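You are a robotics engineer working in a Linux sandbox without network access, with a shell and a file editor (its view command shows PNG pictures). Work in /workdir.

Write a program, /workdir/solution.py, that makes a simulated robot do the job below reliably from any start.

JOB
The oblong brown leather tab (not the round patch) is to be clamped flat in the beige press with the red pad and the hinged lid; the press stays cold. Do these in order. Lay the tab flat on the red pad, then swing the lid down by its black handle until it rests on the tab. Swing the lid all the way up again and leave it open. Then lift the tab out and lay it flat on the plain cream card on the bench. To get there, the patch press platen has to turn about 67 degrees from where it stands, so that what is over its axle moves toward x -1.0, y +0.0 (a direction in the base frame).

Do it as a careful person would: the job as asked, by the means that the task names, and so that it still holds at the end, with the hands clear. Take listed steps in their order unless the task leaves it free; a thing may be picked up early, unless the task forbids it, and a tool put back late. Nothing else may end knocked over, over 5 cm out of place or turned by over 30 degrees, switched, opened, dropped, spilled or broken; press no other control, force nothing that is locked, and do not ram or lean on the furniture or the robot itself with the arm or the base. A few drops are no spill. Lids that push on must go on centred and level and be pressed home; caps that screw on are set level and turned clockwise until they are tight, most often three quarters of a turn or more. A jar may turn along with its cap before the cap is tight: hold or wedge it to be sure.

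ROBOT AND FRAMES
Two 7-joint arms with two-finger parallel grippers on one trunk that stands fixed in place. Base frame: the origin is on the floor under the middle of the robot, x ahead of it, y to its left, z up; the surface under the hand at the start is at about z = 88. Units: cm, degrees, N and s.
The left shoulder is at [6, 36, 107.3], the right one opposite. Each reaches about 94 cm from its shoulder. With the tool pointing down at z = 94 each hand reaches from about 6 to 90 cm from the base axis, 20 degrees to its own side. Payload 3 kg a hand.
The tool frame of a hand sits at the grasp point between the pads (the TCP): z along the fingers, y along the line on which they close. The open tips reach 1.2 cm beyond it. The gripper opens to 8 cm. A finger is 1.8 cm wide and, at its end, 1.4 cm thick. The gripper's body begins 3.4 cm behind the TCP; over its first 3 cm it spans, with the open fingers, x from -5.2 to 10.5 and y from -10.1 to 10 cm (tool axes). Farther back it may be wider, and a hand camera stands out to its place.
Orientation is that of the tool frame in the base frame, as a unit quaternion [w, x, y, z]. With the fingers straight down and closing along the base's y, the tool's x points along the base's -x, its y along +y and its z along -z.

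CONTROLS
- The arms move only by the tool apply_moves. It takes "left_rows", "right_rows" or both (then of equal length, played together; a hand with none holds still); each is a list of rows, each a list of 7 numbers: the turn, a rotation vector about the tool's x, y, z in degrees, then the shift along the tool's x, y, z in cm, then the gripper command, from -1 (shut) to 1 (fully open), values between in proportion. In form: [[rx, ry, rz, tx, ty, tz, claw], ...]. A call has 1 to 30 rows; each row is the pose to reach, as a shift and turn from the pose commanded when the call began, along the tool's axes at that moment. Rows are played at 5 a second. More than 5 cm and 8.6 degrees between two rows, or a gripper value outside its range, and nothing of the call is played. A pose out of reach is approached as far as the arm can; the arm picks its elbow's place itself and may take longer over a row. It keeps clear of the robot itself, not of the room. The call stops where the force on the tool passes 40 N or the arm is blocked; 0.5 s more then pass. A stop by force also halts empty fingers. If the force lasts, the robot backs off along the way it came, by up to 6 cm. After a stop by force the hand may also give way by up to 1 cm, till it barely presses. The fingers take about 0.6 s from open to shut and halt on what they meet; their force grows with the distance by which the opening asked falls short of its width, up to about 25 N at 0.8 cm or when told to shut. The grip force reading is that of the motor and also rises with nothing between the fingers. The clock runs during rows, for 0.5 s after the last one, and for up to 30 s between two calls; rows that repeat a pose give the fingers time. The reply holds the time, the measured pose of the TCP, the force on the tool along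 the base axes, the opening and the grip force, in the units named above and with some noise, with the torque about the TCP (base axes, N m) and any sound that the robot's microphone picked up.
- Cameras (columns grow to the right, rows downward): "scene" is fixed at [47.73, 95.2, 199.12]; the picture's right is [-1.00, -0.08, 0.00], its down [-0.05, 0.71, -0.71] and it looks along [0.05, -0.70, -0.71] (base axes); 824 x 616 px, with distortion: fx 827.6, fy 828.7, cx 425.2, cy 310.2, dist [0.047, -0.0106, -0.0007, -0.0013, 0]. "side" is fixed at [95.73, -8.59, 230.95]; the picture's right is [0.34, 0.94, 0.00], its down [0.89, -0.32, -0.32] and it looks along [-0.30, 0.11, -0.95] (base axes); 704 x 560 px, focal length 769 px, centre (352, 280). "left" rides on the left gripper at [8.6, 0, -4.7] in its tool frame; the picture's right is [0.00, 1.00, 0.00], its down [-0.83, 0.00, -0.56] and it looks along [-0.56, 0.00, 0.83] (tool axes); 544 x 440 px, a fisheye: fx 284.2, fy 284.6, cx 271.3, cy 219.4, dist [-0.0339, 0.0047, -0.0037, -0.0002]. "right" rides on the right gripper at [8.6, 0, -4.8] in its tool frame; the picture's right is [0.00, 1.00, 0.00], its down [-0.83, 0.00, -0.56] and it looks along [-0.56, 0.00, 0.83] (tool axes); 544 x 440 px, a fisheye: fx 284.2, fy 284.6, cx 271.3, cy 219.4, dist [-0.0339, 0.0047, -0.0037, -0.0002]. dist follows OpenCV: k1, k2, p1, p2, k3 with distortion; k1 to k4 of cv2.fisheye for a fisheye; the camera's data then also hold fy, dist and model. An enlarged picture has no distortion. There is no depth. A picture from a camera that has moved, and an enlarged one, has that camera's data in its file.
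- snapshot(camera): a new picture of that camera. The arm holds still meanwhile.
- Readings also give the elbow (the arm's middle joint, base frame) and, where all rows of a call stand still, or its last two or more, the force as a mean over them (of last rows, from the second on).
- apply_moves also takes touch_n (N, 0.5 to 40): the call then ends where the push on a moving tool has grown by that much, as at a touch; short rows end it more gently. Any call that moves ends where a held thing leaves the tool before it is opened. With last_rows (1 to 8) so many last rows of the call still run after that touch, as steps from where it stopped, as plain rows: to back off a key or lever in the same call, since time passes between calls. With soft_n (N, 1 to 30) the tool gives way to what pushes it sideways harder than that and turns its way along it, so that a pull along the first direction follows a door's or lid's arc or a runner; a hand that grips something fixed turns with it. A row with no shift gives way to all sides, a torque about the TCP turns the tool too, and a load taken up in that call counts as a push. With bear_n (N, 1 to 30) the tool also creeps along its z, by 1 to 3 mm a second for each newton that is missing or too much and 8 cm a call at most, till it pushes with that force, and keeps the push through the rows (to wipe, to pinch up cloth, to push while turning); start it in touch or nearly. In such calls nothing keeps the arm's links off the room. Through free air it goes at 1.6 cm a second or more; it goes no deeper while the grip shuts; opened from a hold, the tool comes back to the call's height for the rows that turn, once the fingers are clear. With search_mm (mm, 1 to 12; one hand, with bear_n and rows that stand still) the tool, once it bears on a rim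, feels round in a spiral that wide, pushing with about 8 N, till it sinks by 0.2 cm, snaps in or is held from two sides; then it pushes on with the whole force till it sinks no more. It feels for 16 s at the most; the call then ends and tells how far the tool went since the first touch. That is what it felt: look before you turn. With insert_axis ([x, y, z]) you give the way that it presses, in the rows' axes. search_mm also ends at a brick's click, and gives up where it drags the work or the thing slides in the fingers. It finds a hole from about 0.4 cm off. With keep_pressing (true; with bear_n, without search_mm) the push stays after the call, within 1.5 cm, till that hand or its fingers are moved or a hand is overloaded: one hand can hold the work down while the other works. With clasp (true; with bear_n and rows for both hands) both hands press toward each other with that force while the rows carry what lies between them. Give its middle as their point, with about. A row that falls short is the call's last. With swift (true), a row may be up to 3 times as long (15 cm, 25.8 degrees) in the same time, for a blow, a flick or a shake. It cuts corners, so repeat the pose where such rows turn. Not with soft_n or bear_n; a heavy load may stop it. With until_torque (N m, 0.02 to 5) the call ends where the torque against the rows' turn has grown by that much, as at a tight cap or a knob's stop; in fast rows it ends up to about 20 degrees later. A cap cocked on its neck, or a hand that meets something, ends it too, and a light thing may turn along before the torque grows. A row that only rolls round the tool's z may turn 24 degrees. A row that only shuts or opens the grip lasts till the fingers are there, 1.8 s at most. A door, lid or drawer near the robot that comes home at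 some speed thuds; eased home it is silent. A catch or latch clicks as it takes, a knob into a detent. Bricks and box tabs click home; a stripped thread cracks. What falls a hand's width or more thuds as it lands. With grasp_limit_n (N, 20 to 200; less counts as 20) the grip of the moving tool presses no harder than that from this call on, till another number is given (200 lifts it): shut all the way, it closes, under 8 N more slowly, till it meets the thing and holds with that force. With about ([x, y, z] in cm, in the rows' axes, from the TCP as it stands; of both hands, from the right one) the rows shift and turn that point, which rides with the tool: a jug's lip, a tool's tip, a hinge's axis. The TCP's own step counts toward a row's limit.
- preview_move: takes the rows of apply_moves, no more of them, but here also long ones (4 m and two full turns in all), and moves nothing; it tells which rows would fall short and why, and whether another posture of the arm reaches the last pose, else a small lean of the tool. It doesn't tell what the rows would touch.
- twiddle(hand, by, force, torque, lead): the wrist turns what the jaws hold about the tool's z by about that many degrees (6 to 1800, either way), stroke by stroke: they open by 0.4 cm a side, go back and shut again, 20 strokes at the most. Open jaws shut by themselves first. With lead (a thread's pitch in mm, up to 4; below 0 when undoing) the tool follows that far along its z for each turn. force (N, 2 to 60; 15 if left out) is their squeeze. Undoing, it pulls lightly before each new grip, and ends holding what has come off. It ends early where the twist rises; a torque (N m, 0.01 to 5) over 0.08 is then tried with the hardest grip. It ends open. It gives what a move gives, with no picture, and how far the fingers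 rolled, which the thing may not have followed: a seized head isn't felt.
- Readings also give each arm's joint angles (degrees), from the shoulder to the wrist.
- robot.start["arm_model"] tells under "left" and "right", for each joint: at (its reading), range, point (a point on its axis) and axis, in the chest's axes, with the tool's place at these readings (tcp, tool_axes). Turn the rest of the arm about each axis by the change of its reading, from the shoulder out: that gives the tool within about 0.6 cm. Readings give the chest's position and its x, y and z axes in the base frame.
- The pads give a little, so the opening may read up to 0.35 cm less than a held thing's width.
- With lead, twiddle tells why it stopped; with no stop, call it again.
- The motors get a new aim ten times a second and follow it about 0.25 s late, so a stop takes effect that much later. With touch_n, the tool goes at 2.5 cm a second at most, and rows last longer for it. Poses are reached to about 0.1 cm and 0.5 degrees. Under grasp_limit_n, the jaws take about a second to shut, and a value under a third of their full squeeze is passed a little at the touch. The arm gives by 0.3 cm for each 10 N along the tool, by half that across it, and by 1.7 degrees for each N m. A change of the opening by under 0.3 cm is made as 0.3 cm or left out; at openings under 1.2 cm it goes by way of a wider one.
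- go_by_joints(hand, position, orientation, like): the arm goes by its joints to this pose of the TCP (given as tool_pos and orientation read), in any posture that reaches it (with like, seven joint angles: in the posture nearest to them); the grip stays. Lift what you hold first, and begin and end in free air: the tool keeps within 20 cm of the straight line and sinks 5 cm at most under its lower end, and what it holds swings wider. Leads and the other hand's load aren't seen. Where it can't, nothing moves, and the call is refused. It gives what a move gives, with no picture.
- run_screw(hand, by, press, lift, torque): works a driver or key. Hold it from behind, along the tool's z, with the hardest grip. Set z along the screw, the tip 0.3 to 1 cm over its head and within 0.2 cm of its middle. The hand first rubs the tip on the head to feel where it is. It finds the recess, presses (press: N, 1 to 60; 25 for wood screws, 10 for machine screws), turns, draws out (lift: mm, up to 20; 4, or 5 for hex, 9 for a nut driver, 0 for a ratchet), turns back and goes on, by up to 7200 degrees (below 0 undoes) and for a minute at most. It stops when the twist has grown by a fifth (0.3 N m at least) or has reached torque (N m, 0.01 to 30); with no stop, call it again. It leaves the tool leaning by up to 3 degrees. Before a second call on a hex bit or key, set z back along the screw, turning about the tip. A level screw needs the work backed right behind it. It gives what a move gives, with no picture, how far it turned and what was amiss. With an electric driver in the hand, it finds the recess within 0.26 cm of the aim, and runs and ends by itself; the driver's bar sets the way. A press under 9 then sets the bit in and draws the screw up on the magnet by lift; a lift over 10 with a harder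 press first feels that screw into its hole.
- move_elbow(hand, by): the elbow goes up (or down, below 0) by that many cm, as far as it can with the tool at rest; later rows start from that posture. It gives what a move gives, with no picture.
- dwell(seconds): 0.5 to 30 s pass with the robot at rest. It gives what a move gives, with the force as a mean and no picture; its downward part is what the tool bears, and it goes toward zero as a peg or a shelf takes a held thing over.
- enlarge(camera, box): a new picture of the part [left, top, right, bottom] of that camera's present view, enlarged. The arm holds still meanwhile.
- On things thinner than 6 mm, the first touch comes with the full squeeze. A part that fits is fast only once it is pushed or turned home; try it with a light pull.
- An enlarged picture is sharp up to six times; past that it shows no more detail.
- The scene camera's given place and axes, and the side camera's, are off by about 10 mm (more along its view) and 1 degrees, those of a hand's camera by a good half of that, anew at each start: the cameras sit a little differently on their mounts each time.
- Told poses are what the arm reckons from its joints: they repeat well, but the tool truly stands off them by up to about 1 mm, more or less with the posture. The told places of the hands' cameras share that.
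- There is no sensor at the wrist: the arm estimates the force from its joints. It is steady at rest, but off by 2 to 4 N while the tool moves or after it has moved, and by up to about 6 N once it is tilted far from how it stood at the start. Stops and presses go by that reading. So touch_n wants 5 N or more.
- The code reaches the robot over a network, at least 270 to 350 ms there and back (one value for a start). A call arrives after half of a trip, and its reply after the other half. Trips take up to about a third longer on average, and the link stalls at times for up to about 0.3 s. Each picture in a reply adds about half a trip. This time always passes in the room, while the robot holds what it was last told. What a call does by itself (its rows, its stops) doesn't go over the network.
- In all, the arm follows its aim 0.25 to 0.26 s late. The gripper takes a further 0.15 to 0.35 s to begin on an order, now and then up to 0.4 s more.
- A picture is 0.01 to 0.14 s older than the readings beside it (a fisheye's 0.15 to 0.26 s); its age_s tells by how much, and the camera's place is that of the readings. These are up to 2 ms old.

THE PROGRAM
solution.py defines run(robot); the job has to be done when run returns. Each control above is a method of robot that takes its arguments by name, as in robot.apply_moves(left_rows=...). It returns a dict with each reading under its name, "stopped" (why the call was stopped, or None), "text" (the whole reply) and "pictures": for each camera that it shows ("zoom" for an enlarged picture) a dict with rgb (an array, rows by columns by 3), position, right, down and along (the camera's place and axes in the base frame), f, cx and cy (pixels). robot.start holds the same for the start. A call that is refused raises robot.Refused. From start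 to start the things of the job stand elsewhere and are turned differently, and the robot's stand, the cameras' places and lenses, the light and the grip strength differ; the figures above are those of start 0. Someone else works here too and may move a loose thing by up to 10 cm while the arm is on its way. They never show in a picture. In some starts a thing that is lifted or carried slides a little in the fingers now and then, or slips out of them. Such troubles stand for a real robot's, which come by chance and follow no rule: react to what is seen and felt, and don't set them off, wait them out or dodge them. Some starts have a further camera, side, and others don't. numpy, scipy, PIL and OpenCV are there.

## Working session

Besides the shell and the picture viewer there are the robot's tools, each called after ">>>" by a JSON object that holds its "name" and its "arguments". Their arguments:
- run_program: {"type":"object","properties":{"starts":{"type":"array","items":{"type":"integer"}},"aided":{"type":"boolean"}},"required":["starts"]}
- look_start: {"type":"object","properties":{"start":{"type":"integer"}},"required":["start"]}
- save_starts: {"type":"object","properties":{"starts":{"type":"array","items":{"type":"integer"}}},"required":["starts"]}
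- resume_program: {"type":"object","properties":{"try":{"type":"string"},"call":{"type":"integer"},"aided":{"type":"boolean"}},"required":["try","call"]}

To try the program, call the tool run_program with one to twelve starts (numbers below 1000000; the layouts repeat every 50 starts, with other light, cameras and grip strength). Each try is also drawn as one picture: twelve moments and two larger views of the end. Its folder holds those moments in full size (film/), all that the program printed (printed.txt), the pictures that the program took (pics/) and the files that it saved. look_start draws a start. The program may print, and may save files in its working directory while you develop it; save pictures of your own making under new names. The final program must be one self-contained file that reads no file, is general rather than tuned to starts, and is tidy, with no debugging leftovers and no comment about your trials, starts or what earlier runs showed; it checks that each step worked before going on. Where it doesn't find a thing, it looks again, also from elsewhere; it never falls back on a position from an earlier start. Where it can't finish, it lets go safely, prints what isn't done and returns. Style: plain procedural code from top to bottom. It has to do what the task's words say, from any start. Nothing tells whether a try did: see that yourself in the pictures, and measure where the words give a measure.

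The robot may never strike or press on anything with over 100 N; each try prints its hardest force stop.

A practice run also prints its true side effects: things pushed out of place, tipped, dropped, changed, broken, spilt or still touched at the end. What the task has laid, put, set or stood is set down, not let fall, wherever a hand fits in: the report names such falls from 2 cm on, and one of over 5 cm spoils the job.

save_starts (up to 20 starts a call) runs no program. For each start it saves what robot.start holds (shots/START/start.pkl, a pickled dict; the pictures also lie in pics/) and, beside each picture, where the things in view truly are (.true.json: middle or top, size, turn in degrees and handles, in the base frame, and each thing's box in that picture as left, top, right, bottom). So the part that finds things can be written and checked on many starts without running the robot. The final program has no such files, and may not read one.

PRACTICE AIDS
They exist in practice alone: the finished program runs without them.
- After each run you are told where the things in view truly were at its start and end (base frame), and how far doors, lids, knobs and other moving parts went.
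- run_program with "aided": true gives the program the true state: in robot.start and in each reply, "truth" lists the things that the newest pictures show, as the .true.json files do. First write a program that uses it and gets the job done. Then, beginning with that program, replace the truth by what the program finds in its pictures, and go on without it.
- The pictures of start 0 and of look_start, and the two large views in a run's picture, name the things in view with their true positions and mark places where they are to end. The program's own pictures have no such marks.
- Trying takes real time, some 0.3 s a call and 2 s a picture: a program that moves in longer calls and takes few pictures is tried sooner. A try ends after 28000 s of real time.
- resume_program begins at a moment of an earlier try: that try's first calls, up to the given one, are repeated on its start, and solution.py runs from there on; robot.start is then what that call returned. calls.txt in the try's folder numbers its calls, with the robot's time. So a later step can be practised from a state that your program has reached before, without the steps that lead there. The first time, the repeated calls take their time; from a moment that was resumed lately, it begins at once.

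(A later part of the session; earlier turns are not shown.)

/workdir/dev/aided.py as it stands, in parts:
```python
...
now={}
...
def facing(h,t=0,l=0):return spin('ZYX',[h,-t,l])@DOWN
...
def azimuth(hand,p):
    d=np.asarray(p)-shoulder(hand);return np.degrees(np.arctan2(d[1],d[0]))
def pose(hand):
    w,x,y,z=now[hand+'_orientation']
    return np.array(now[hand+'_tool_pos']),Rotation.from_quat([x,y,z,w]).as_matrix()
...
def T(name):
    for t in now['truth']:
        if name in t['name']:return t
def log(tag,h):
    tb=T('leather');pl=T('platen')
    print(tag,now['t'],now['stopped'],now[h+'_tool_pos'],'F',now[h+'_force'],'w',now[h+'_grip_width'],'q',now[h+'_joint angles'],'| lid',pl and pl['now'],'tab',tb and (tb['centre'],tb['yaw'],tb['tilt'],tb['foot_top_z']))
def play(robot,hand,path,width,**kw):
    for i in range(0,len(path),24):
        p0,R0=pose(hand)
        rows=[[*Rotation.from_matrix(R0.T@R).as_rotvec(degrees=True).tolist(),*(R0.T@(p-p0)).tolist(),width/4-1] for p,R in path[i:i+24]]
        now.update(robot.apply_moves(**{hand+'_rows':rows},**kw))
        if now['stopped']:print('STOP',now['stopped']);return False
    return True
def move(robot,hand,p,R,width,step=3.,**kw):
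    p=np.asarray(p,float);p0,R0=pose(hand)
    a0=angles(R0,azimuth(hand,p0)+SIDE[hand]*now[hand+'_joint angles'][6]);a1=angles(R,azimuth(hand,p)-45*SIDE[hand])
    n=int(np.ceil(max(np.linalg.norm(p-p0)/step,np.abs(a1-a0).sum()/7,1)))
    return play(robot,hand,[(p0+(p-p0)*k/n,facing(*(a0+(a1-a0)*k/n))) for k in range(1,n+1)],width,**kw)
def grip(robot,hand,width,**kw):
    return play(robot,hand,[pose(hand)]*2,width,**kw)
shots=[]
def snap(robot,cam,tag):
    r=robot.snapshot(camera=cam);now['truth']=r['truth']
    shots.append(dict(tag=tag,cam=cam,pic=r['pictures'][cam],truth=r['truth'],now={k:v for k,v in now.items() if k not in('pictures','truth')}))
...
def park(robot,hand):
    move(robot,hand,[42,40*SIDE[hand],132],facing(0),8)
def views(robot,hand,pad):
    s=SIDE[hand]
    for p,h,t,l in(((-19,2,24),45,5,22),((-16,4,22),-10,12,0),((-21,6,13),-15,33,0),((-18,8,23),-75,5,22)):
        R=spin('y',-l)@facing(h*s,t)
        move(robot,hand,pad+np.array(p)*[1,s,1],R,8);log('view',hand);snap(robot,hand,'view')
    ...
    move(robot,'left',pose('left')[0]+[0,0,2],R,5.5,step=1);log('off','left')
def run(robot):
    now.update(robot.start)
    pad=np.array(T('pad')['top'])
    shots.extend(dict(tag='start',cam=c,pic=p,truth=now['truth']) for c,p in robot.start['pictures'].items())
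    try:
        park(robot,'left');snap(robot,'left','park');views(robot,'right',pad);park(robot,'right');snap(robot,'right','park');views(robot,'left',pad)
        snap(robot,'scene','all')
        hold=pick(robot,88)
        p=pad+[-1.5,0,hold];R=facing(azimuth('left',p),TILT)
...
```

View /tmp/m1.png

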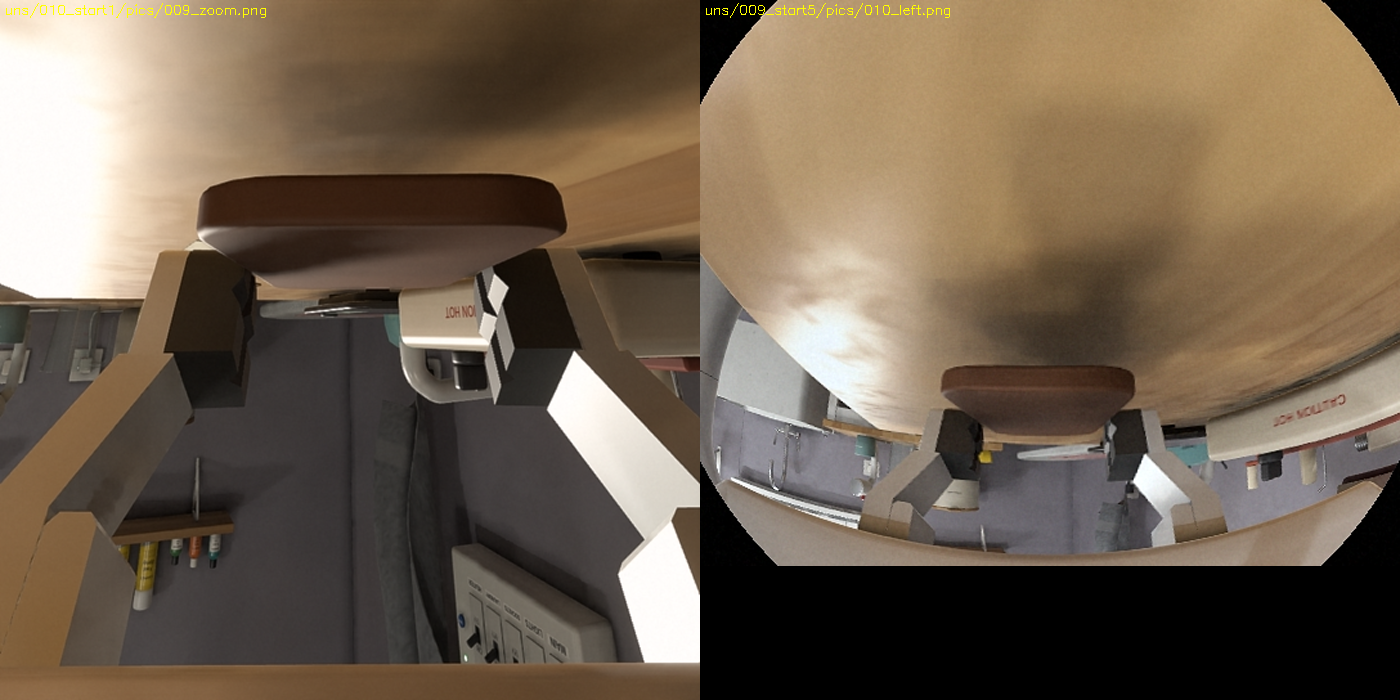

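```bash
cd /workdir; python3 - <<'E'
s=open('dev/aided.py').read()
s=s[:s.index('def run(robot)')]
s=s.replace("print('STOP',now['stopped'])","pass").replace("def log(tag,h):","def log(tag,h):\n    return")
s+='''
def stereo(robot,c,tag):
    for dy in(7,-5):
        R=facing(azimuth('left',c)*.5-(dy*1.5),8)
        move(robot,'left',c+[-8,dy,14],R,8);snap(robot,'left',tag)
def run(robot):
    now.update(robot.start)
    pad=np.array(T('pad')['top'])
    shots.extend(dict(tag='start',cam=c,pic=p,truth=now['truth']) for c,p in robot.start['pictures'].items())
    key={46.5:-20,46.0:-18,44.9:-17,55.3:-16,43.9:-15,50.7:-14.3,42.7:-13,51.6:-11,47.8:-9,45.5:-6,59.0:-1.5,44.4:-16.5}[T('leather')['centre'][0]]
    try:
        park(robot,'left');snap(robot,'left','park');views(robot,'right',pad);park(robot,'right');views(robot,'left',pad)
        stereo(robot,np.array(T('card')['centre']),'card')
        for k in range(4):
            stereo(robot,np.array(T('leather')['centre']),'tab')
            tb=T('leather');p=np.array([*tb['centre'][:2],89.4]);az=azimuth('left',p);R=facing(az+(tb['yaw']-az+150)%180-150,27)
            move(robot,'left',p+[0,0,8],R,6.5);snap(robot,'left','hover');tb=T('leather');p=np.array([*tb['centre'][:2],89.4]);R=facing(az+(tb['yaw']-az+150)%180-150,27)
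            move(robot,'left',p+[0,0,4],R,6.5);move(robot,'left',p+[0,0,.4],R,6.5)
            move(robot,'left',p-[0,0,.6],R,6.5,step=.05,touch_n=5);print(now['left_tool_pos'][2],end=' ')
            grip(robot,'left',0)
            R2=facing(-10,27);q=np.array([pad[0]+key,pad[1]+2,pad[2]+2.9])
            if move(robot,'left',pose('left')[0]+[0,0,2],R,0) and move(robot,'left',[pad[0]-26,pad[1]+4,92],R2,0) and move(robot,'left',[pad[0]-21,q[1],q[2]],R2,0) and move(robot,'left',q,R2,0) and now['left_grip_width']>3:break
            print('lost',end=' ')
            move(robot,'left',pose('left')[0]+[0,0,8],pose('left')[1],0)
            if T('leather')['centre'][0]>pad[0]-20:break
        grip(robot,'left',5)
        move(robot,'left',pose('left')[0]+[-3,0,8],R2,8)
        stereo(robot,np.array(T('leather')['centre']),'fallen');tb=T('leather')
        print('drop',key,np.round(tb['centre']-pad,1),tb)
    finally:
        import pickle;pickle.dump(shots,open('shots.pkl','wb'))
'''
open('solution.py','w').write(s)
E
```

```text
(no output)
```

>>> {"name": "run_program", "arguments": {"starts": [1,2,3,4,5,6,7,8,9,11,12,13], "aided": true}}

```text
start 1: the program ran to its end; ended at 97 s after 58 calls; force stops 0; side effects: none; picture: runs/011_start1/film.png
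truly, at the start (base frame, cm): leather tab middle [46.5, 20.7, 88.2], turned -71.0 degrees; patch press pad top [77.0, -2.9, 93.2], turned -90.0 degrees; patch press platen middle [81.9, -2.9, 107.8], turned to 69.6 degrees (shut 0.0, open 70.0); laundry card middle [47.8, 0.1, 88.0], turned -94.0 degrees
truly, at the end (base frame, cm): leather tab middle [57.1, -0.8, 88.2], turned -13.0 degrees; patch press pad top [77.0, -2.9, 93.2], turned -90.0 degrees; patch press platen middle [81.9, -2.9, 107.8], turned to 69.6 degrees (shut 0.0, open 70.0); laundry card middle [47.8, 0.1, 88.0], turned -94.0 degrees; patch press heat dial middle [65.5, -8.9, 93.6], turned to 0.0 degrees (shut 0.0, open 180.0); iron-on patch middle [50.0, -20.0, 88.1], turned 90.0 degrees; patch press middle [77.0, -2.9, 92.5], turned -90.0 degrees; kitchen scale tare button middle [63.1, -32.5, 89.9], slid to -0.0 (shut 0.0, open 0.2); kitchen scale middle [71.7, -27.0, 88.9], turned -90.0 degrees
truly, parts that move: patch press platen turns from 0 (shut) to 70 (open) degrees: 69.6 at the start, 69.6 to 69.6 on the way, 69.6 at the end; patch press heat dial turns from 0 (shut) to 180 (open) degrees: 0 at the start, 0 to 0 on the way, 0 at the end; kitchen scale tare button slides from 0 (shut) to 2 (open) mm: -0 at the start, -0 to -0 on the way, -0 at the end; eyelet press lever turns from 0 (shut) to 28 (open) degrees: -0 at the start, -0 to -0 on the way, -0 at the end; battery tester test button slides from 0 (shut) to 3 (open) mm: -0 at the start, -0 to -0 on the way, -0 at the end
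90.01 lost 89.52 drop -20 [-19.9   2.1  -5. ] {'name': 'leather tab', 'centre': [57.1, -0.8, 88.2], 'size': [9.0, 4.0, 0.5], 'yaw': -13.0, 'tilt': 0, 'foot_top_z': [88.0, 88.5]}

start 2: the program ran to its end; ended at 76 s after 43 calls; force stops 0; side effects: key fob was dropped, not set down; picture: runs/011_start2/film.png
truly, at the start (base frame, cm): leather tab middle [46.0, 9.6, 88.2], turned -125.0 degrees; patch press pad top [77.0, -7.9, 93.2], turned -90.0 degrees; patch press platen middle [81.9, -7.9, 107.8], turned to 69.6 degrees (shut 0.0, open 70.0); laundry card middle [56.3, 30.8, 88.0], turned 163.0 degrees
truly, at the end (base frame, cm): leather tab middle [57.6, -6.1, 88.2], turned -7.0 degrees; patch press pad top [77.0, -7.9, 93.2], turned -90.0 degrees; patch press platen middle [81.9, -7.9, 107.8], turned to 69.6 degrees (shut 0.0, open 70.0); laundry card middle [56.3, 30.8, 88.0], turned 163.0 degrees; patch press heat dial middle [65.5, -13.9, 93.6], turned to 0.0 degrees (shut 0.0, open 180.0); iron-on patch middle [50.0, -25.0, 88.1], turned 90.0 degrees; patch press middle [77.0, -7.9, 92.5], turned -90.0 degrees; kitchen scale tare button middle [63.1, -37.5, 89.9], slid to -0.0 (shut 0.0, open 0.2); kitchen scale middle [71.7, -32.0, 88.9], turned -90.0 degrees
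truly, parts that move: patch press platen turns from 0 (shut) to 70 (open) degrees: 69.6 at the start, 69.6 to 69.6 on the way, 69.6 at the end; patch press heat dial turns from 0 (shut) to 180 (open) degrees: 0 at the start, 0 to 0 on the way, 0 at the end; kitchen scale tare button slides from 0 (shut) to 2 (open) mm: -0 at the start, -0 to -0 on the way, -0 at the end; eyelet press lever turns from 0 (shut) to 28 (open) degrees: -0 at the start, -0 to -0 on the way, -0 at the end; battery tester test button slides from 0 (shut) to 3 (open) mm: -0 at the start, -0 to -0 on the way, -0 at the end
89.51 drop -18 [-19.4   1.8  -5. ] {'name': 'leather tab', 'centre': [57.6, -6.1, 88.2], 'size': [9.0, 4.0, 0.5], 'yaw': -7.0, 'tilt': 0, 'foot_top_z': [88.0, 88.5]}

start 3: the program ran to its end; ended at 75 s after 43 calls; force stops 0; side effects: key fob was dropped, not set down; picture: runs/011_start3/film.png
truly, at the start (base frame, cm): leather tab middle [44.9, 19.6, 88.2], turned -76.0 degrees; patch press pad top [82.0, -2.9, 93.2], turned -90.0 degrees; patch press platen middle [86.9, -2.9, 107.8], turned to 69.6 degrees (shut 0.0, open 70.0); laundry card middle [55.5, 7.3, 88.0], turned 6.0 degrees
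truly, at the end (base frame, cm): leather tab middle [62.2, -0.9, 88.2], turned -7.0 degrees; patch press pad top [82.0, -2.9, 93.2], turned -90.0 degrees; patch press platen middle [86.9, -2.9, 107.8], turned to 69.6 degrees (shut 0.0, open 70.0); laundry card middle [55.5, 7.3, 88.0], turned 6.0 degrees; patch press heat dial middle [70.5, -8.9, 93.6], turned to 0.0 degrees (shut 0.0, open 180.0); iron-on patch middle [55.0, -20.0, 88.1], turned 90.0 degrees; patch press middle [82.0, -2.9, 92.5], turned -90.0 degrees; kitchen scale tare button middle [68.1, -32.5, 89.9], slid to -0.0 (shut 0.0, open 0.2); kitchen scale middle [76.7, -27.0, 88.9], turned -90.0 degrees
truly, parts that move: patch press platen turns from 0 (shut) to 70 (open) degrees: 69.6 at the start, 69.6 to 69.6 on the way, 69.6 at the end; patch press heat dial turns from 0 (shut) to 180 (open) degrees: 0 at the start, 0 to 0 on the way, 0 at the end; kitchen scale tare button slides from 0 (shut) to 2 (open) mm: -0 at the start, -0 to -0 on the way, -0 at the end; eyelet press lever turns from 0 (shut) to 28 (open) degrees: -0 at the start, -0 to -0 on the way, -0 at the end
89.5 drop -17 [-19.8   2.   -5. ] {'name': 'leather tab', 'centre': [62.2, -0.9, 88.2], 'size': [9.0, 4.0, 0.5], 'yaw': -7.0, 'tilt': 0, 'foot_top_z': [88.0, 88.5]}

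start 4: the program ran to its end; ended at 76 s after 43 calls; force stops 0; side effects: key fob doesn't lie flat; picture: runs/011_start4/film.png
truly, at the start (base frame, cm): leather tab middle [55.3, -4.7, 88.2], turned -63.0 degrees; patch press pad top [77.0, -17.9, 93.2], turned -90.0 degrees; patch press platen middle [81.9, -17.9, 107.8], turned to 69.6 degrees (shut 0.0, open 70.0); laundry card middle [44.2, 17.4, 88.0], turned 147.0 degrees
truly, at the end (base frame, cm): leather tab middle [58.5, -16.1, 90.5], turned 4.0 degrees; patch press pad top [77.0, -17.9, 93.2], turned -90.0 degrees; patch press platen middle [81.9, -17.9, 107.8], turned to 69.6 degrees (shut 0.0, open 70.0); laundry card middle [44.2, 17.4, 88.0], turned 147.0 degrees; patch press heat dial middle [65.5, -23.9, 93.6], turned to 0.0 degrees (shut 0.0, open 180.0); iron-on patch middle [50.0, -35.0, 88.1], turned 90.0 degrees; patch press middle [77.0, -17.9, 92.5], turned -90.0 degrees; kitchen scale tare button middle [63.1, -47.5, 89.9], slid to -0.0 (shut 0.0, open 0.2); kitchen scale middle [71.7, -42.0, 88.9], turned -90.0 degrees
truly, parts that move: patch press platen turns from 0 (shut) to 70 (open) degrees: 69.6 at the start, 69.6 to 69.6 on the way, 69.6 at the end; patch press heat dial turns from 0 (shut) to 180 (open) degrees: 0 at the start, 0 to 0 on the way, 0 at the end; kitchen scale tare button slides from 0 (shut) to 2 (open) mm: -0 at the start, -0 to -0 on the way, -0 at the end; eyelet press lever turns from 0 (shut) to 28 (open) degrees: -0 at the start, -0 to -0 on the way, -0 at the end; battery tester test button slides from 0 (shut) to 3 (open) mm: -0 at the start, -0 to -0 on the way, -0 at the end
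89.51 drop -16 [-18.5   1.8  -2.7] {'name': 'leather tab', 'centre': [58.5, -16.1, 90.5], 'size': [9.0, 4.0, 0.5], 'yaw': 4.0, 'tilt': 30, 'foot_top_z': [88.0, 93.0]}

start 5: the program ran to its end; ended at 75 s after 43 calls; force stops 0; side effects: key fob doesn't lie flat; picture: runs/011_start5/film.png
truly, at the start (base frame, cm): leather tab middle [43.9, -5.0, 88.2], turned -71.0 degrees; patch press pad top [77.0, -7.9, 93.2], turned -90.0 degrees; patch press platen middle [81.9, -7.9, 107.8], turned to 69.6 degrees (shut 0.0, open 70.0); laundry card middle [51.0, 28.7, 88.0], turned -101.0 degrees
truly, at the end (base frame, cm): leather tab middle [58.5, -5.3, 90.5], turned 6.0 degrees; patch press pad top [77.0, -7.9, 93.2], turned -90.0 degrees; patch press platen middle [81.9, -7.9, 107.8], turned to 69.6 degrees (shut 0.0, open 70.0); laundry card middle [51.0, 28.7, 88.0], turned -101.0 degrees; patch press heat dial middle [65.5, -13.9, 93.6], turned to 0.0 degrees (shut 0.0, open 180.0); iron-on patch middle [50.0, -25.0, 88.1], turned 90.0 degrees; patch press middle [77.0, -7.9, 92.5], turned -90.0 degrees; kitchen scale tare button middle [63.1, -37.5, 89.9], slid to -0.0 (shut 0.0, open 0.2); kitchen scale middle [71.7, -32.0, 88.9], turned -90.0 degrees
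truly, parts that move: patch press platen turns from 0 (shut) to 70 (open) degrees: 69.6 at the start, 69.6 to 69.6 on the way, 69.6 at the end; patch press heat dial turns from 0 (shut) to 180 (open) degrees: 0 at the start, 0 to 0 on the way, 0 at the end; kitchen scale tare button slides from 0 (shut) to 2 (open) mm: -0 at the start, -0 to -0 on the way, -0 at the end; eyelet press lever turns from 0 (shut) to 28 (open) degrees: -0 at the start, -0 to -0 on the way, -0 at the end; battery tester test button slides from 0 (shut) to 3 (open) mm: -0 at the start, -0 to -0 on the way, -0 at the end
89.55 drop -15 [-18.5   2.6  -2.7] {'name': 'leather tab', 'centre': [58.5, -5.3, 90.5], 'size': [9.0, 4.0, 0.5], 'yaw': 6.0, 'tilt': 30, 'foot_top_z': [88.0, 93.0]}

start 6: the program ran to its end; ended at 73 s after 43 calls; force stops 0; side effects: none; picture: runs/011_start6/film.png
truly, at the start (base frame, cm): leather tab middle [50.7, -9.3, 88.2], turned -92.0 degrees; patch press pad top [77.0, -7.8, 93.2], turned -90.0 degrees; patch press platen middle [81.9, -7.8, 107.8], turned to 69.6 degrees (shut 0.0, open 70.0); laundry card middle [52.6, 20.5, 88.0], turned 80.0 degrees
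truly, at the end (base frame, cm): leather tab middle [62.9, -5.7, 92.7], turned -10.0 degrees; patch press pad top [77.0, -7.8, 93.2], turned -90.0 degrees; patch press platen middle [81.9, -7.8, 107.8], turned to 69.6 degrees (shut 0.0, open 70.0); laundry card middle [52.6, 20.5, 88.0], turned 80.0 degrees; patch press heat dial middle [65.5, -13.8, 93.6], turned to 0.0 degrees (shut 0.0, open 180.0); iron-on patch middle [50.0, -25.0, 88.1], turned 90.0 degrees; patch press middle [77.0, -7.8, 92.5], turned -90.0 degrees; kitchen scale middle [71.7, -32.0, 88.9], turned -90.0 degrees; kitchen scale tare button middle [63.1, -37.5, 89.9], slid to -0.0 (shut 0.0, open 0.2)
truly, parts that move: patch press platen turns from 0 (shut) to 70 (open) degrees: 69.6 at the start, 69.6 to 69.6 on the way, 69.6 at the end; patch press heat dial turns from 0 (shut) to 180 (open) degrees: 0 at the start, 0 to 0 on the way, 0 at the end; kitchen scale tare button slides from 0 (shut) to 2 (open) mm: -0 at the start, -0 to -0 on the way, -0 at the end; eyelet press lever turns from 0 (shut) to 28 (open) degrees: -0 at the start, -0 to -0 on the way, -0 at the end; battery tester test button slides from 0 (shut) to 3 (open) mm: -0 at the start, -0 to -0 on the way, -0 at the end; yarn winder turning plate turns from 0 (shut) to 360 (open) degrees: -0 at the start, -0 to -0 on the way, -0 at the end
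89.52 drop -14.3 [-14.1   2.1  -0.5] {'name': 'leather tab', 'centre': [62.9, -5.7, 92.7], 'size': [9.0, 4.0, 0.5], 'yaw': -10.0, 'tilt': 0, 'foot_top_z': [92.5, 93.0]}

start 7: the program ran to its end; ended at 132 s after 74 calls; force stops 0; side effects: none; picture: runs/011_start7/film.png
truly, at the start (base frame, cm): leather tab middle [42.7, 1.8, 88.2], turned 148.0 degrees; patch press pad top [77.0, -7.9, 93.2], turned -90.0 degrees; patch press platen middle [81.9, -7.9, 107.8], turned to 69.6 degrees (shut 0.0, open 70.0); laundry card middle [46.9, 38.3, 88.0], turned -23.0 degrees
truly, at the end (base frame, cm): leather tab middle [63.8, -5.8, 92.7], turned 170.0 degrees; patch press pad top [77.0, -7.9, 93.2], turned -90.0 degrees; patch press platen middle [81.9, -7.9, 107.8], turned to 69.5 degrees (shut 0.0, open 70.0); laundry card middle [46.9, 38.3, 88.0], turned -23.0 degrees; patch press heat dial middle [65.5, -13.9, 93.6], turned to 0.0 degrees (shut 0.0, open 180.0); iron-on patch middle [50.0, -25.0, 88.1], turned 90.0 degrees; patch press middle [77.0, -7.9, 92.5], turned -90.0 degrees; kitchen scale middle [71.7, -32.0, 88.9], turned -90.0 degrees; kitchen scale tare button middle [63.1, -37.5, 89.9], slid to -0.0 (shut 0.0, open 0.2); eyelet press lever middle [90.5, 17.0, 100.5], turned to -0.0 degrees (shut 0.0, open 28.0)
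truly, parts that move: patch press platen turns from 0 (shut) to 70 (open) degrees: 69.6 at the start, 69.5 to 69.6 on the way, 69.5 at the end; patch press heat dial turns from 0 (shut) to 180 (open) degrees: 0 at the start, 0 to 0 on the way, 0 at the end; kitchen scale tare button slides from 0 (shut) to 2 (open) mm: -0 at the start, -0 to -0 on the way, -0 at the end; eyelet press lever turns from 0 (shut) to 28 (open) degrees: -0 at the start, -0 to -0 on the way, -0 at the end; battery tester test button slides from 0 (shut) to 3 (open) mm: -0 at the start, -0 to -0 on the way, -0 at the end; yarn winder turning plate turns from 0 (shut) to 360 (open) degrees: -0 at the start, -0 to -0 on the way, -0 at the end
89.53 lost 90.85 lost 89.54 drop -13 [-13.2   2.1  -0.5] {'name': 'leather tab', 'centre': [63.8, -5.8, 92.7], 'size': [9.0, 4.0, 0.5], 'yaw': 170.0, 'tilt': 0, 'foot_top_z': [92.5, 93.0]}

start 8: the program ran to its end; ended at 78 s after 43 calls; force stops 0; side effects: key fob doesn't lie flat; picture: runs/011_start8/film.png
truly, at the start (base frame, cm): leather tab middle [51.6, 6.5, 88.2], turned -142.0 degrees; patch press pad top [77.0, 2.1, 93.2], turned -90.0 degrees; patch press platen middle [81.9, 2.1, 107.8], turned to 69.6 degrees (shut 0.0, open 70.0); laundry card middle [55.6, 47.1, 88.0], turned 73.0 degrees
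truly, at the end (base frame, cm): leather tab middle [64.5, 3.6, 93.0], turned -7.0 degrees; patch press pad top [77.0, 2.1, 93.2], turned -90.0 degrees; patch press platen middle [81.9, 2.1, 107.8], turned to 69.5 degrees (shut 0.0, open 70.0); laundry card middle [55.6, 47.1, 88.0], turned 73.0 degrees; patch press heat dial middle [65.5, -3.9, 93.6], turned to 0.0 degrees (shut 0.0, open 180.0); iron-on patch middle [50.0, -15.0, 88.1], turned 90.0 degrees; patch press middle [77.0, 2.1, 92.5], turned -90.0 degrees; kitchen scale middle [71.7, -22.0, 88.9], turned -90.0 degrees; kitchen scale tare button middle [63.1, -27.5, 89.9], slid to -0.0 (shut 0.0, open 0.2); eyelet press lever middle [90.5, 27.0, 100.5], turned to -0.0 degrees (shut 0.0, open 28.0)
truly, parts that move: patch press platen turns from 0 (shut) to 70 (open) degrees: 69.6 at the start, 69.5 to 69.6 on the way, 69.5 at the end; patch press heat dial turns from 0 (shut) to 180 (open) degrees: 0 at the start, 0 to 0 on the way, 0 at the end; kitchen scale tare button slides from 0 (shut) to 2 (open) mm: -0 at the start, -0 to -0 on the way, -0 at the end; eyelet press lever turns from 0 (shut) to 28 (open) degrees: -0 at the start, -0 to -0 on the way, -0 at the end; battery tester test button slides from 0 (shut) to 3 (open) mm: -0 at the start, -0 to -0 on the way, -0 at the end; yarn winder turning plate turns from 0 (shut) to 360 (open) degrees: -0 at the start, -0 to -0 on the way, -0 at the end
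89.53 drop -11 [-12.4   1.5  -0.2] {'name': 'leather tab', 'centre': [64.6, 3.6, 93.0], 'size': [9.0, 4.0, 0.5], 'yaw': -7.0, 'tilt': 7, 'foot_top_z': [92.2, 93.8]}

start 9: the program ran to its end; ended at 77 s after 43 calls; force stops 0; side effects: key fob doesn't lie flat; key fob does not stay where it was left; picture: runs/011_start9/film.png
truly, at the start (base frame, cm): leather tab middle [47.8, 3.0, 88.2], turned 46.0 degrees; patch press pad top [77.0, -2.8, 93.2], turned -90.0 degrees; patch press platen middle [81.9, -2.8, 107.8], turned to 69.6 degrees (shut 0.0, open 70.0); laundry card middle [59.0, 27.9, 88.0], turned -142.0 degrees
truly, at the end (base frame, cm): leather tab middle [66.8, -1.6, 93.3], turned 179.0 degrees; patch press pad top [77.0, -2.8, 93.2], turned -90.0 degrees; patch press platen middle [81.9, -2.8, 107.8], turned to 69.5 degrees (shut 0.0, open 70.0); laundry card middle [59.0, 27.9, 88.0], turned -142.0 degrees; patch press heat dial middle [65.5, -8.8, 93.6], turned to 0.0 degrees (shut 0.0, open 180.0); patch press middle [77.0, -2.8, 92.5], turned -90.0 degrees; iron-on patch middle [50.0, -20.0, 88.1], turned 90.0 degrees; kitchen scale middle [71.7, -27.0, 88.9], turned -90.0 degrees; kitchen scale tare button middle [63.1, -32.5, 89.9], slid to -0.0 (shut 0.0, open 0.2); eyelet press lever middle [90.5, 22.0, 100.5], turned to -0.0 degrees (shut 0.0, open 28.0)
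truly, parts that move: patch press platen turns from 0 (shut) to 70 (open) degrees: 69.6 at the start, 69.5 to 69.6 on the way, 69.5 at the end; patch press heat dial turns from 0 (shut) to 180 (open) degrees: 0 at the start, 0 to 0 on the way, 0 at the end; kitchen scale tare button slides from 0 (shut) to 2 (open) mm: -0 at the start, -0 to -0 on the way, -0 at the end; eyelet press lever turns from 0 (shut) to 28 (open) degrees: -0 at the start, -0 to -0 on the way, -0 at the end; battery tester test button slides from 0 (shut) to 3 (open) mm: -0 at the start, -0 to -0 on the way, -0 at the end; yarn winder turning plate turns from 0 (shut) to 360 (open) degrees: -0 at the start, -0 to -0 on the way, -0 at the end
89.46 drop -9 [-10.1   1.2   0.1] {'name': 'leather tab', 'centre': [66.9, -1.6, 93.3], 'size': [9.0, 4.0, 0.5], 'yaw': 179.0, 'tilt': 7, 'foot_top_z': [92.5, 94.0]}

start 11: the program ran to its end; ended at 72 s after 43 calls; force stops 0; side effects: none; picture: runs/011_start11/film.png
truly, at the start (base frame, cm): leather tab middle [45.5, -7.0, 88.2], turned 131.0 degrees; patch press pad top [77.0, -12.9, 93.2], turned -90.0 degrees; patch press platen middle [81.9, -12.9, 107.8], turned to 69.6 degrees (shut 0.0, open 70.0); laundry card middle [50.5, 10.3, 88.0], turned -164.0 degrees
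truly, at the end (base frame, cm): leather tab middle [71.0, -10.9, 93.4], turned 169.0 degrees; patch press pad top [77.0, -12.9, 93.2], turned -90.0 degrees; patch press platen middle [81.9, -12.9, 107.8], turned to 69.6 degrees (shut 0.0, open 70.0); laundry card middle [50.5, 10.3, 88.0], turned -164.0 degrees; patch press heat dial middle [65.5, -18.9, 93.6], turned to 0.0 degrees (shut 0.0, open 180.0); patch press middle [77.0, -12.9, 92.5], turned -90.0 degrees; iron-on patch middle [50.0, -30.0, 88.1], turned 90.0 degrees; kitchen scale middle [71.7, -37.0, 88.9], turned -90.0 degrees; kitchen scale tare button middle [63.1, -42.5, 89.9], slid to -0.0 (shut 0.0, open 0.2); eyelet press lever middle [90.5, 12.0, 100.5], turned to -0.0 degrees (shut 0.0, open 28.0); yarn core middle [99.2, -36.0, 96.5], turned -90.0 degrees; yarn winder turning plate middle [99.2, -36.0, 91.8], turned to -0.0 degrees (shut 0.0, open 360.0)
truly, parts that move: patch press platen turns from 0 (shut) to 70 (open) degrees: 69.6 at the start, 69.6 to 69.6 on the way, 69.6 at the end; patch press heat dial turns from 0 (shut) to 180 (open) degrees: 0 at the start, 0 to 0 on the way, 0 at the end; kitchen scale tare button slides from 0 (shut) to 2 (open) mm: -0 at the start, -0 to -0 on the way, -0 at the end; eyelet press lever turns from 0 (shut) to 28 (open) degrees: -0 at the start, -0 to -0 on the way, -0 at the end; battery tester test button slides from 0 (shut) to 3 (open) mm: -0 at the start, -0 to -0 on the way, -0 at the end; yarn winder turning plate turns from 0 (shut) to 360 (open) degrees: -0 at the start, -0 to -0 on the way, -0 at the end
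89.5 drop -6 [-6.   2.   0.2] {'name': 'leather tab', 'centre': [71.0, -10.9, 93.4], 'size': [9.0, 4.0, 0.5], 'yaw': 169.0, 'tilt': 0, 'foot_top_z': [93.2, 93.7]}

start 12: the program ran to its end; ended at 111 s after 58 calls; force stops 1, the hardest at 53 N; side effects: none; picture: runs/011_start12/film.png
truly, at the start (base frame, cm): leather tab middle [59.0, 4.4, 88.2], turned 63.0 degrees; patch press pad top [82.0, -7.9, 93.2], turned -90.0 degrees; patch press platen middle [86.9, -7.9, 107.8], turned to 69.6 degrees (shut 0.0, open 70.0); laundry card middle [47.7, 3.0, 88.0], turned -12.0 degrees
truly, at the end (base frame, cm): leather tab middle [80.4, -5.9, 93.4], turned 170.0 degrees; patch press pad top [82.0, -7.9, 93.2], turned -90.0 degrees; patch press platen middle [86.9, -7.9, 107.8], turned to 69.6 degrees (shut 0.0, open 70.0); laundry card middle [47.7, 3.0, 88.0], turned -12.0 degrees; patch press heat dial middle [70.5, -13.9, 93.6], turned to 0.0 degrees (shut 0.0, open 180.0); patch press middle [82.0, -7.9, 92.5], turned -90.0 degrees; kitchen scale middle [76.7, -32.0, 88.9], turned -90.0 degrees; iron-on patch middle [55.0, -25.0, 88.1], turned 90.0 degrees; kitchen scale tare button middle [68.1, -37.5, 89.9], slid to -0.0 (shut 0.0, open 0.2); eyelet press lever middle [95.5, 17.0, 100.5], turned to -0.0 degrees (shut 0.0, open 28.0); yarn core middle [104.2, -31.0, 96.5], turned -90.0 degrees; patch press cord middle [111.1, -9.3, 94.1]; yarn winder turning plate middle [104.2, -31.0, 91.8], turned to -0.0 degrees (shut 0.0, open 360.0); eyelet press middle [97.2, 17.0, 93.5], turned -90.0 degrees; yarn winder middle [103.7, -34.0, 95.1], turned -90.0 degrees
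truly, parts that move: patch press platen turns from 0 (shut) to 70 (open) degrees: 69.6 at the start, 69.6 to 69.6 on the way, 69.6 at the end; patch press heat dial turns from 0 (shut) to 180 (open) degrees: 0 at the start, 0 to 0 on the way, 0 at the end; kitchen scale tare button slides from 0 (shut) to 2 (open) mm: -0 at the start, -0 to -0 on the way, -0 at the end; eyelet press lever turns from 0 (shut) to 28 (open) degrees: -0 at the start, -0 to -0 on the way, -0 at the end; yarn winder turning plate turns from 0 (shut) to 360 (open) degrees: -0 at the start, -0 to -0 on the way, -0 at the end; battery tester test button slides from 0 (shut) to 3 (open) mm: -0 at the start, -0 to -0 on the way, -0 at the end
89.98 lost 89.55 drop -1.5 [-1.6  2.   0.2] {'name': 'leather tab', 'centre': [80.4, -5.9, 93.4], 'size': [9.0, 4.0, 0.5], 'yaw': 170.0, 'tilt': 0, 'foot_top_z': [93.2, 93.7]}

start 13: the program ran to its end; ended at 75 s after 43 calls; force stops 0; side effects: key fob doesn't lie flat; picture: runs/011_start13/film.png
truly, at the start (base frame, cm): leather tab middle [44.4, -0.1, 88.2], turned -44.0 degrees; patch press pad top [77.0, -7.9, 93.2], turned -90.0 degrees; patch press platen middle [81.9, -7.9, 107.8], turned to 69.6 degrees (shut 0.0, open 70.0); laundry card middle [49.1, 41.8, 88.0], turned -160.0 degrees
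truly, at the end (base frame, cm): leather tab middle [58.5, -5.2, 90.5], turned 6.0 degrees; patch press pad top [77.0, -7.9, 93.2], turned -90.0 degrees; patch press platen middle [81.9, -7.9, 107.8], turned to 69.6 degrees (shut 0.0, open 70.0); laundry card middle [49.1, 41.8, 88.0], turned -160.0 degrees; patch press heat dial middle [65.5, -13.9, 93.6], turned to 0.0 degrees (shut 0.0, open 180.0); iron-on patch middle [50.0, -25.0, 88.1], turned 90.0 degrees; patch press middle [77.0, -7.9, 92.5], turned -90.0 degrees; kitchen scale tare button middle [63.1, -37.5, 89.9], slid to -0.0 (shut 0.0, open 0.2); kitchen scale middle [71.7, -32.0, 88.9], turned -90.0 degrees
truly, parts that move: patch press platen turns from 0 (shut) to 70 (open) degrees: 69.6 at the start, 69.6 to 69.6 on the way, 69.6 at the end; patch press heat dial turns from 0 (shut) to 180 (open) degrees: 0 at the start, 0 to 0 on the way, 0 at the end; kitchen scale tare button slides from 0 (shut) to 2 (open) mm: -0 at the start, -0 to -0 on the way, -0 at the end; eyelet press lever turns from 0 (shut) to 28 (open) degrees: -0 at the start, -0 to -0 on the way, -0 at the end; battery tester test button slides from 0 (shut) to 3 (open) mm: -0 at the start, -0 to -0 on the way, -0 at the end
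89.52 drop -16.5 [-18.5   2.7  -2.7] {'name': 'leather tab', 'centre': [58.5, -5.2, 90.5], 'size': [9.0, 4.0, 0.5], 'yaw': 6.0, 'tilt': 30, 'foot_top_z': [88.0, 93.1]}
```

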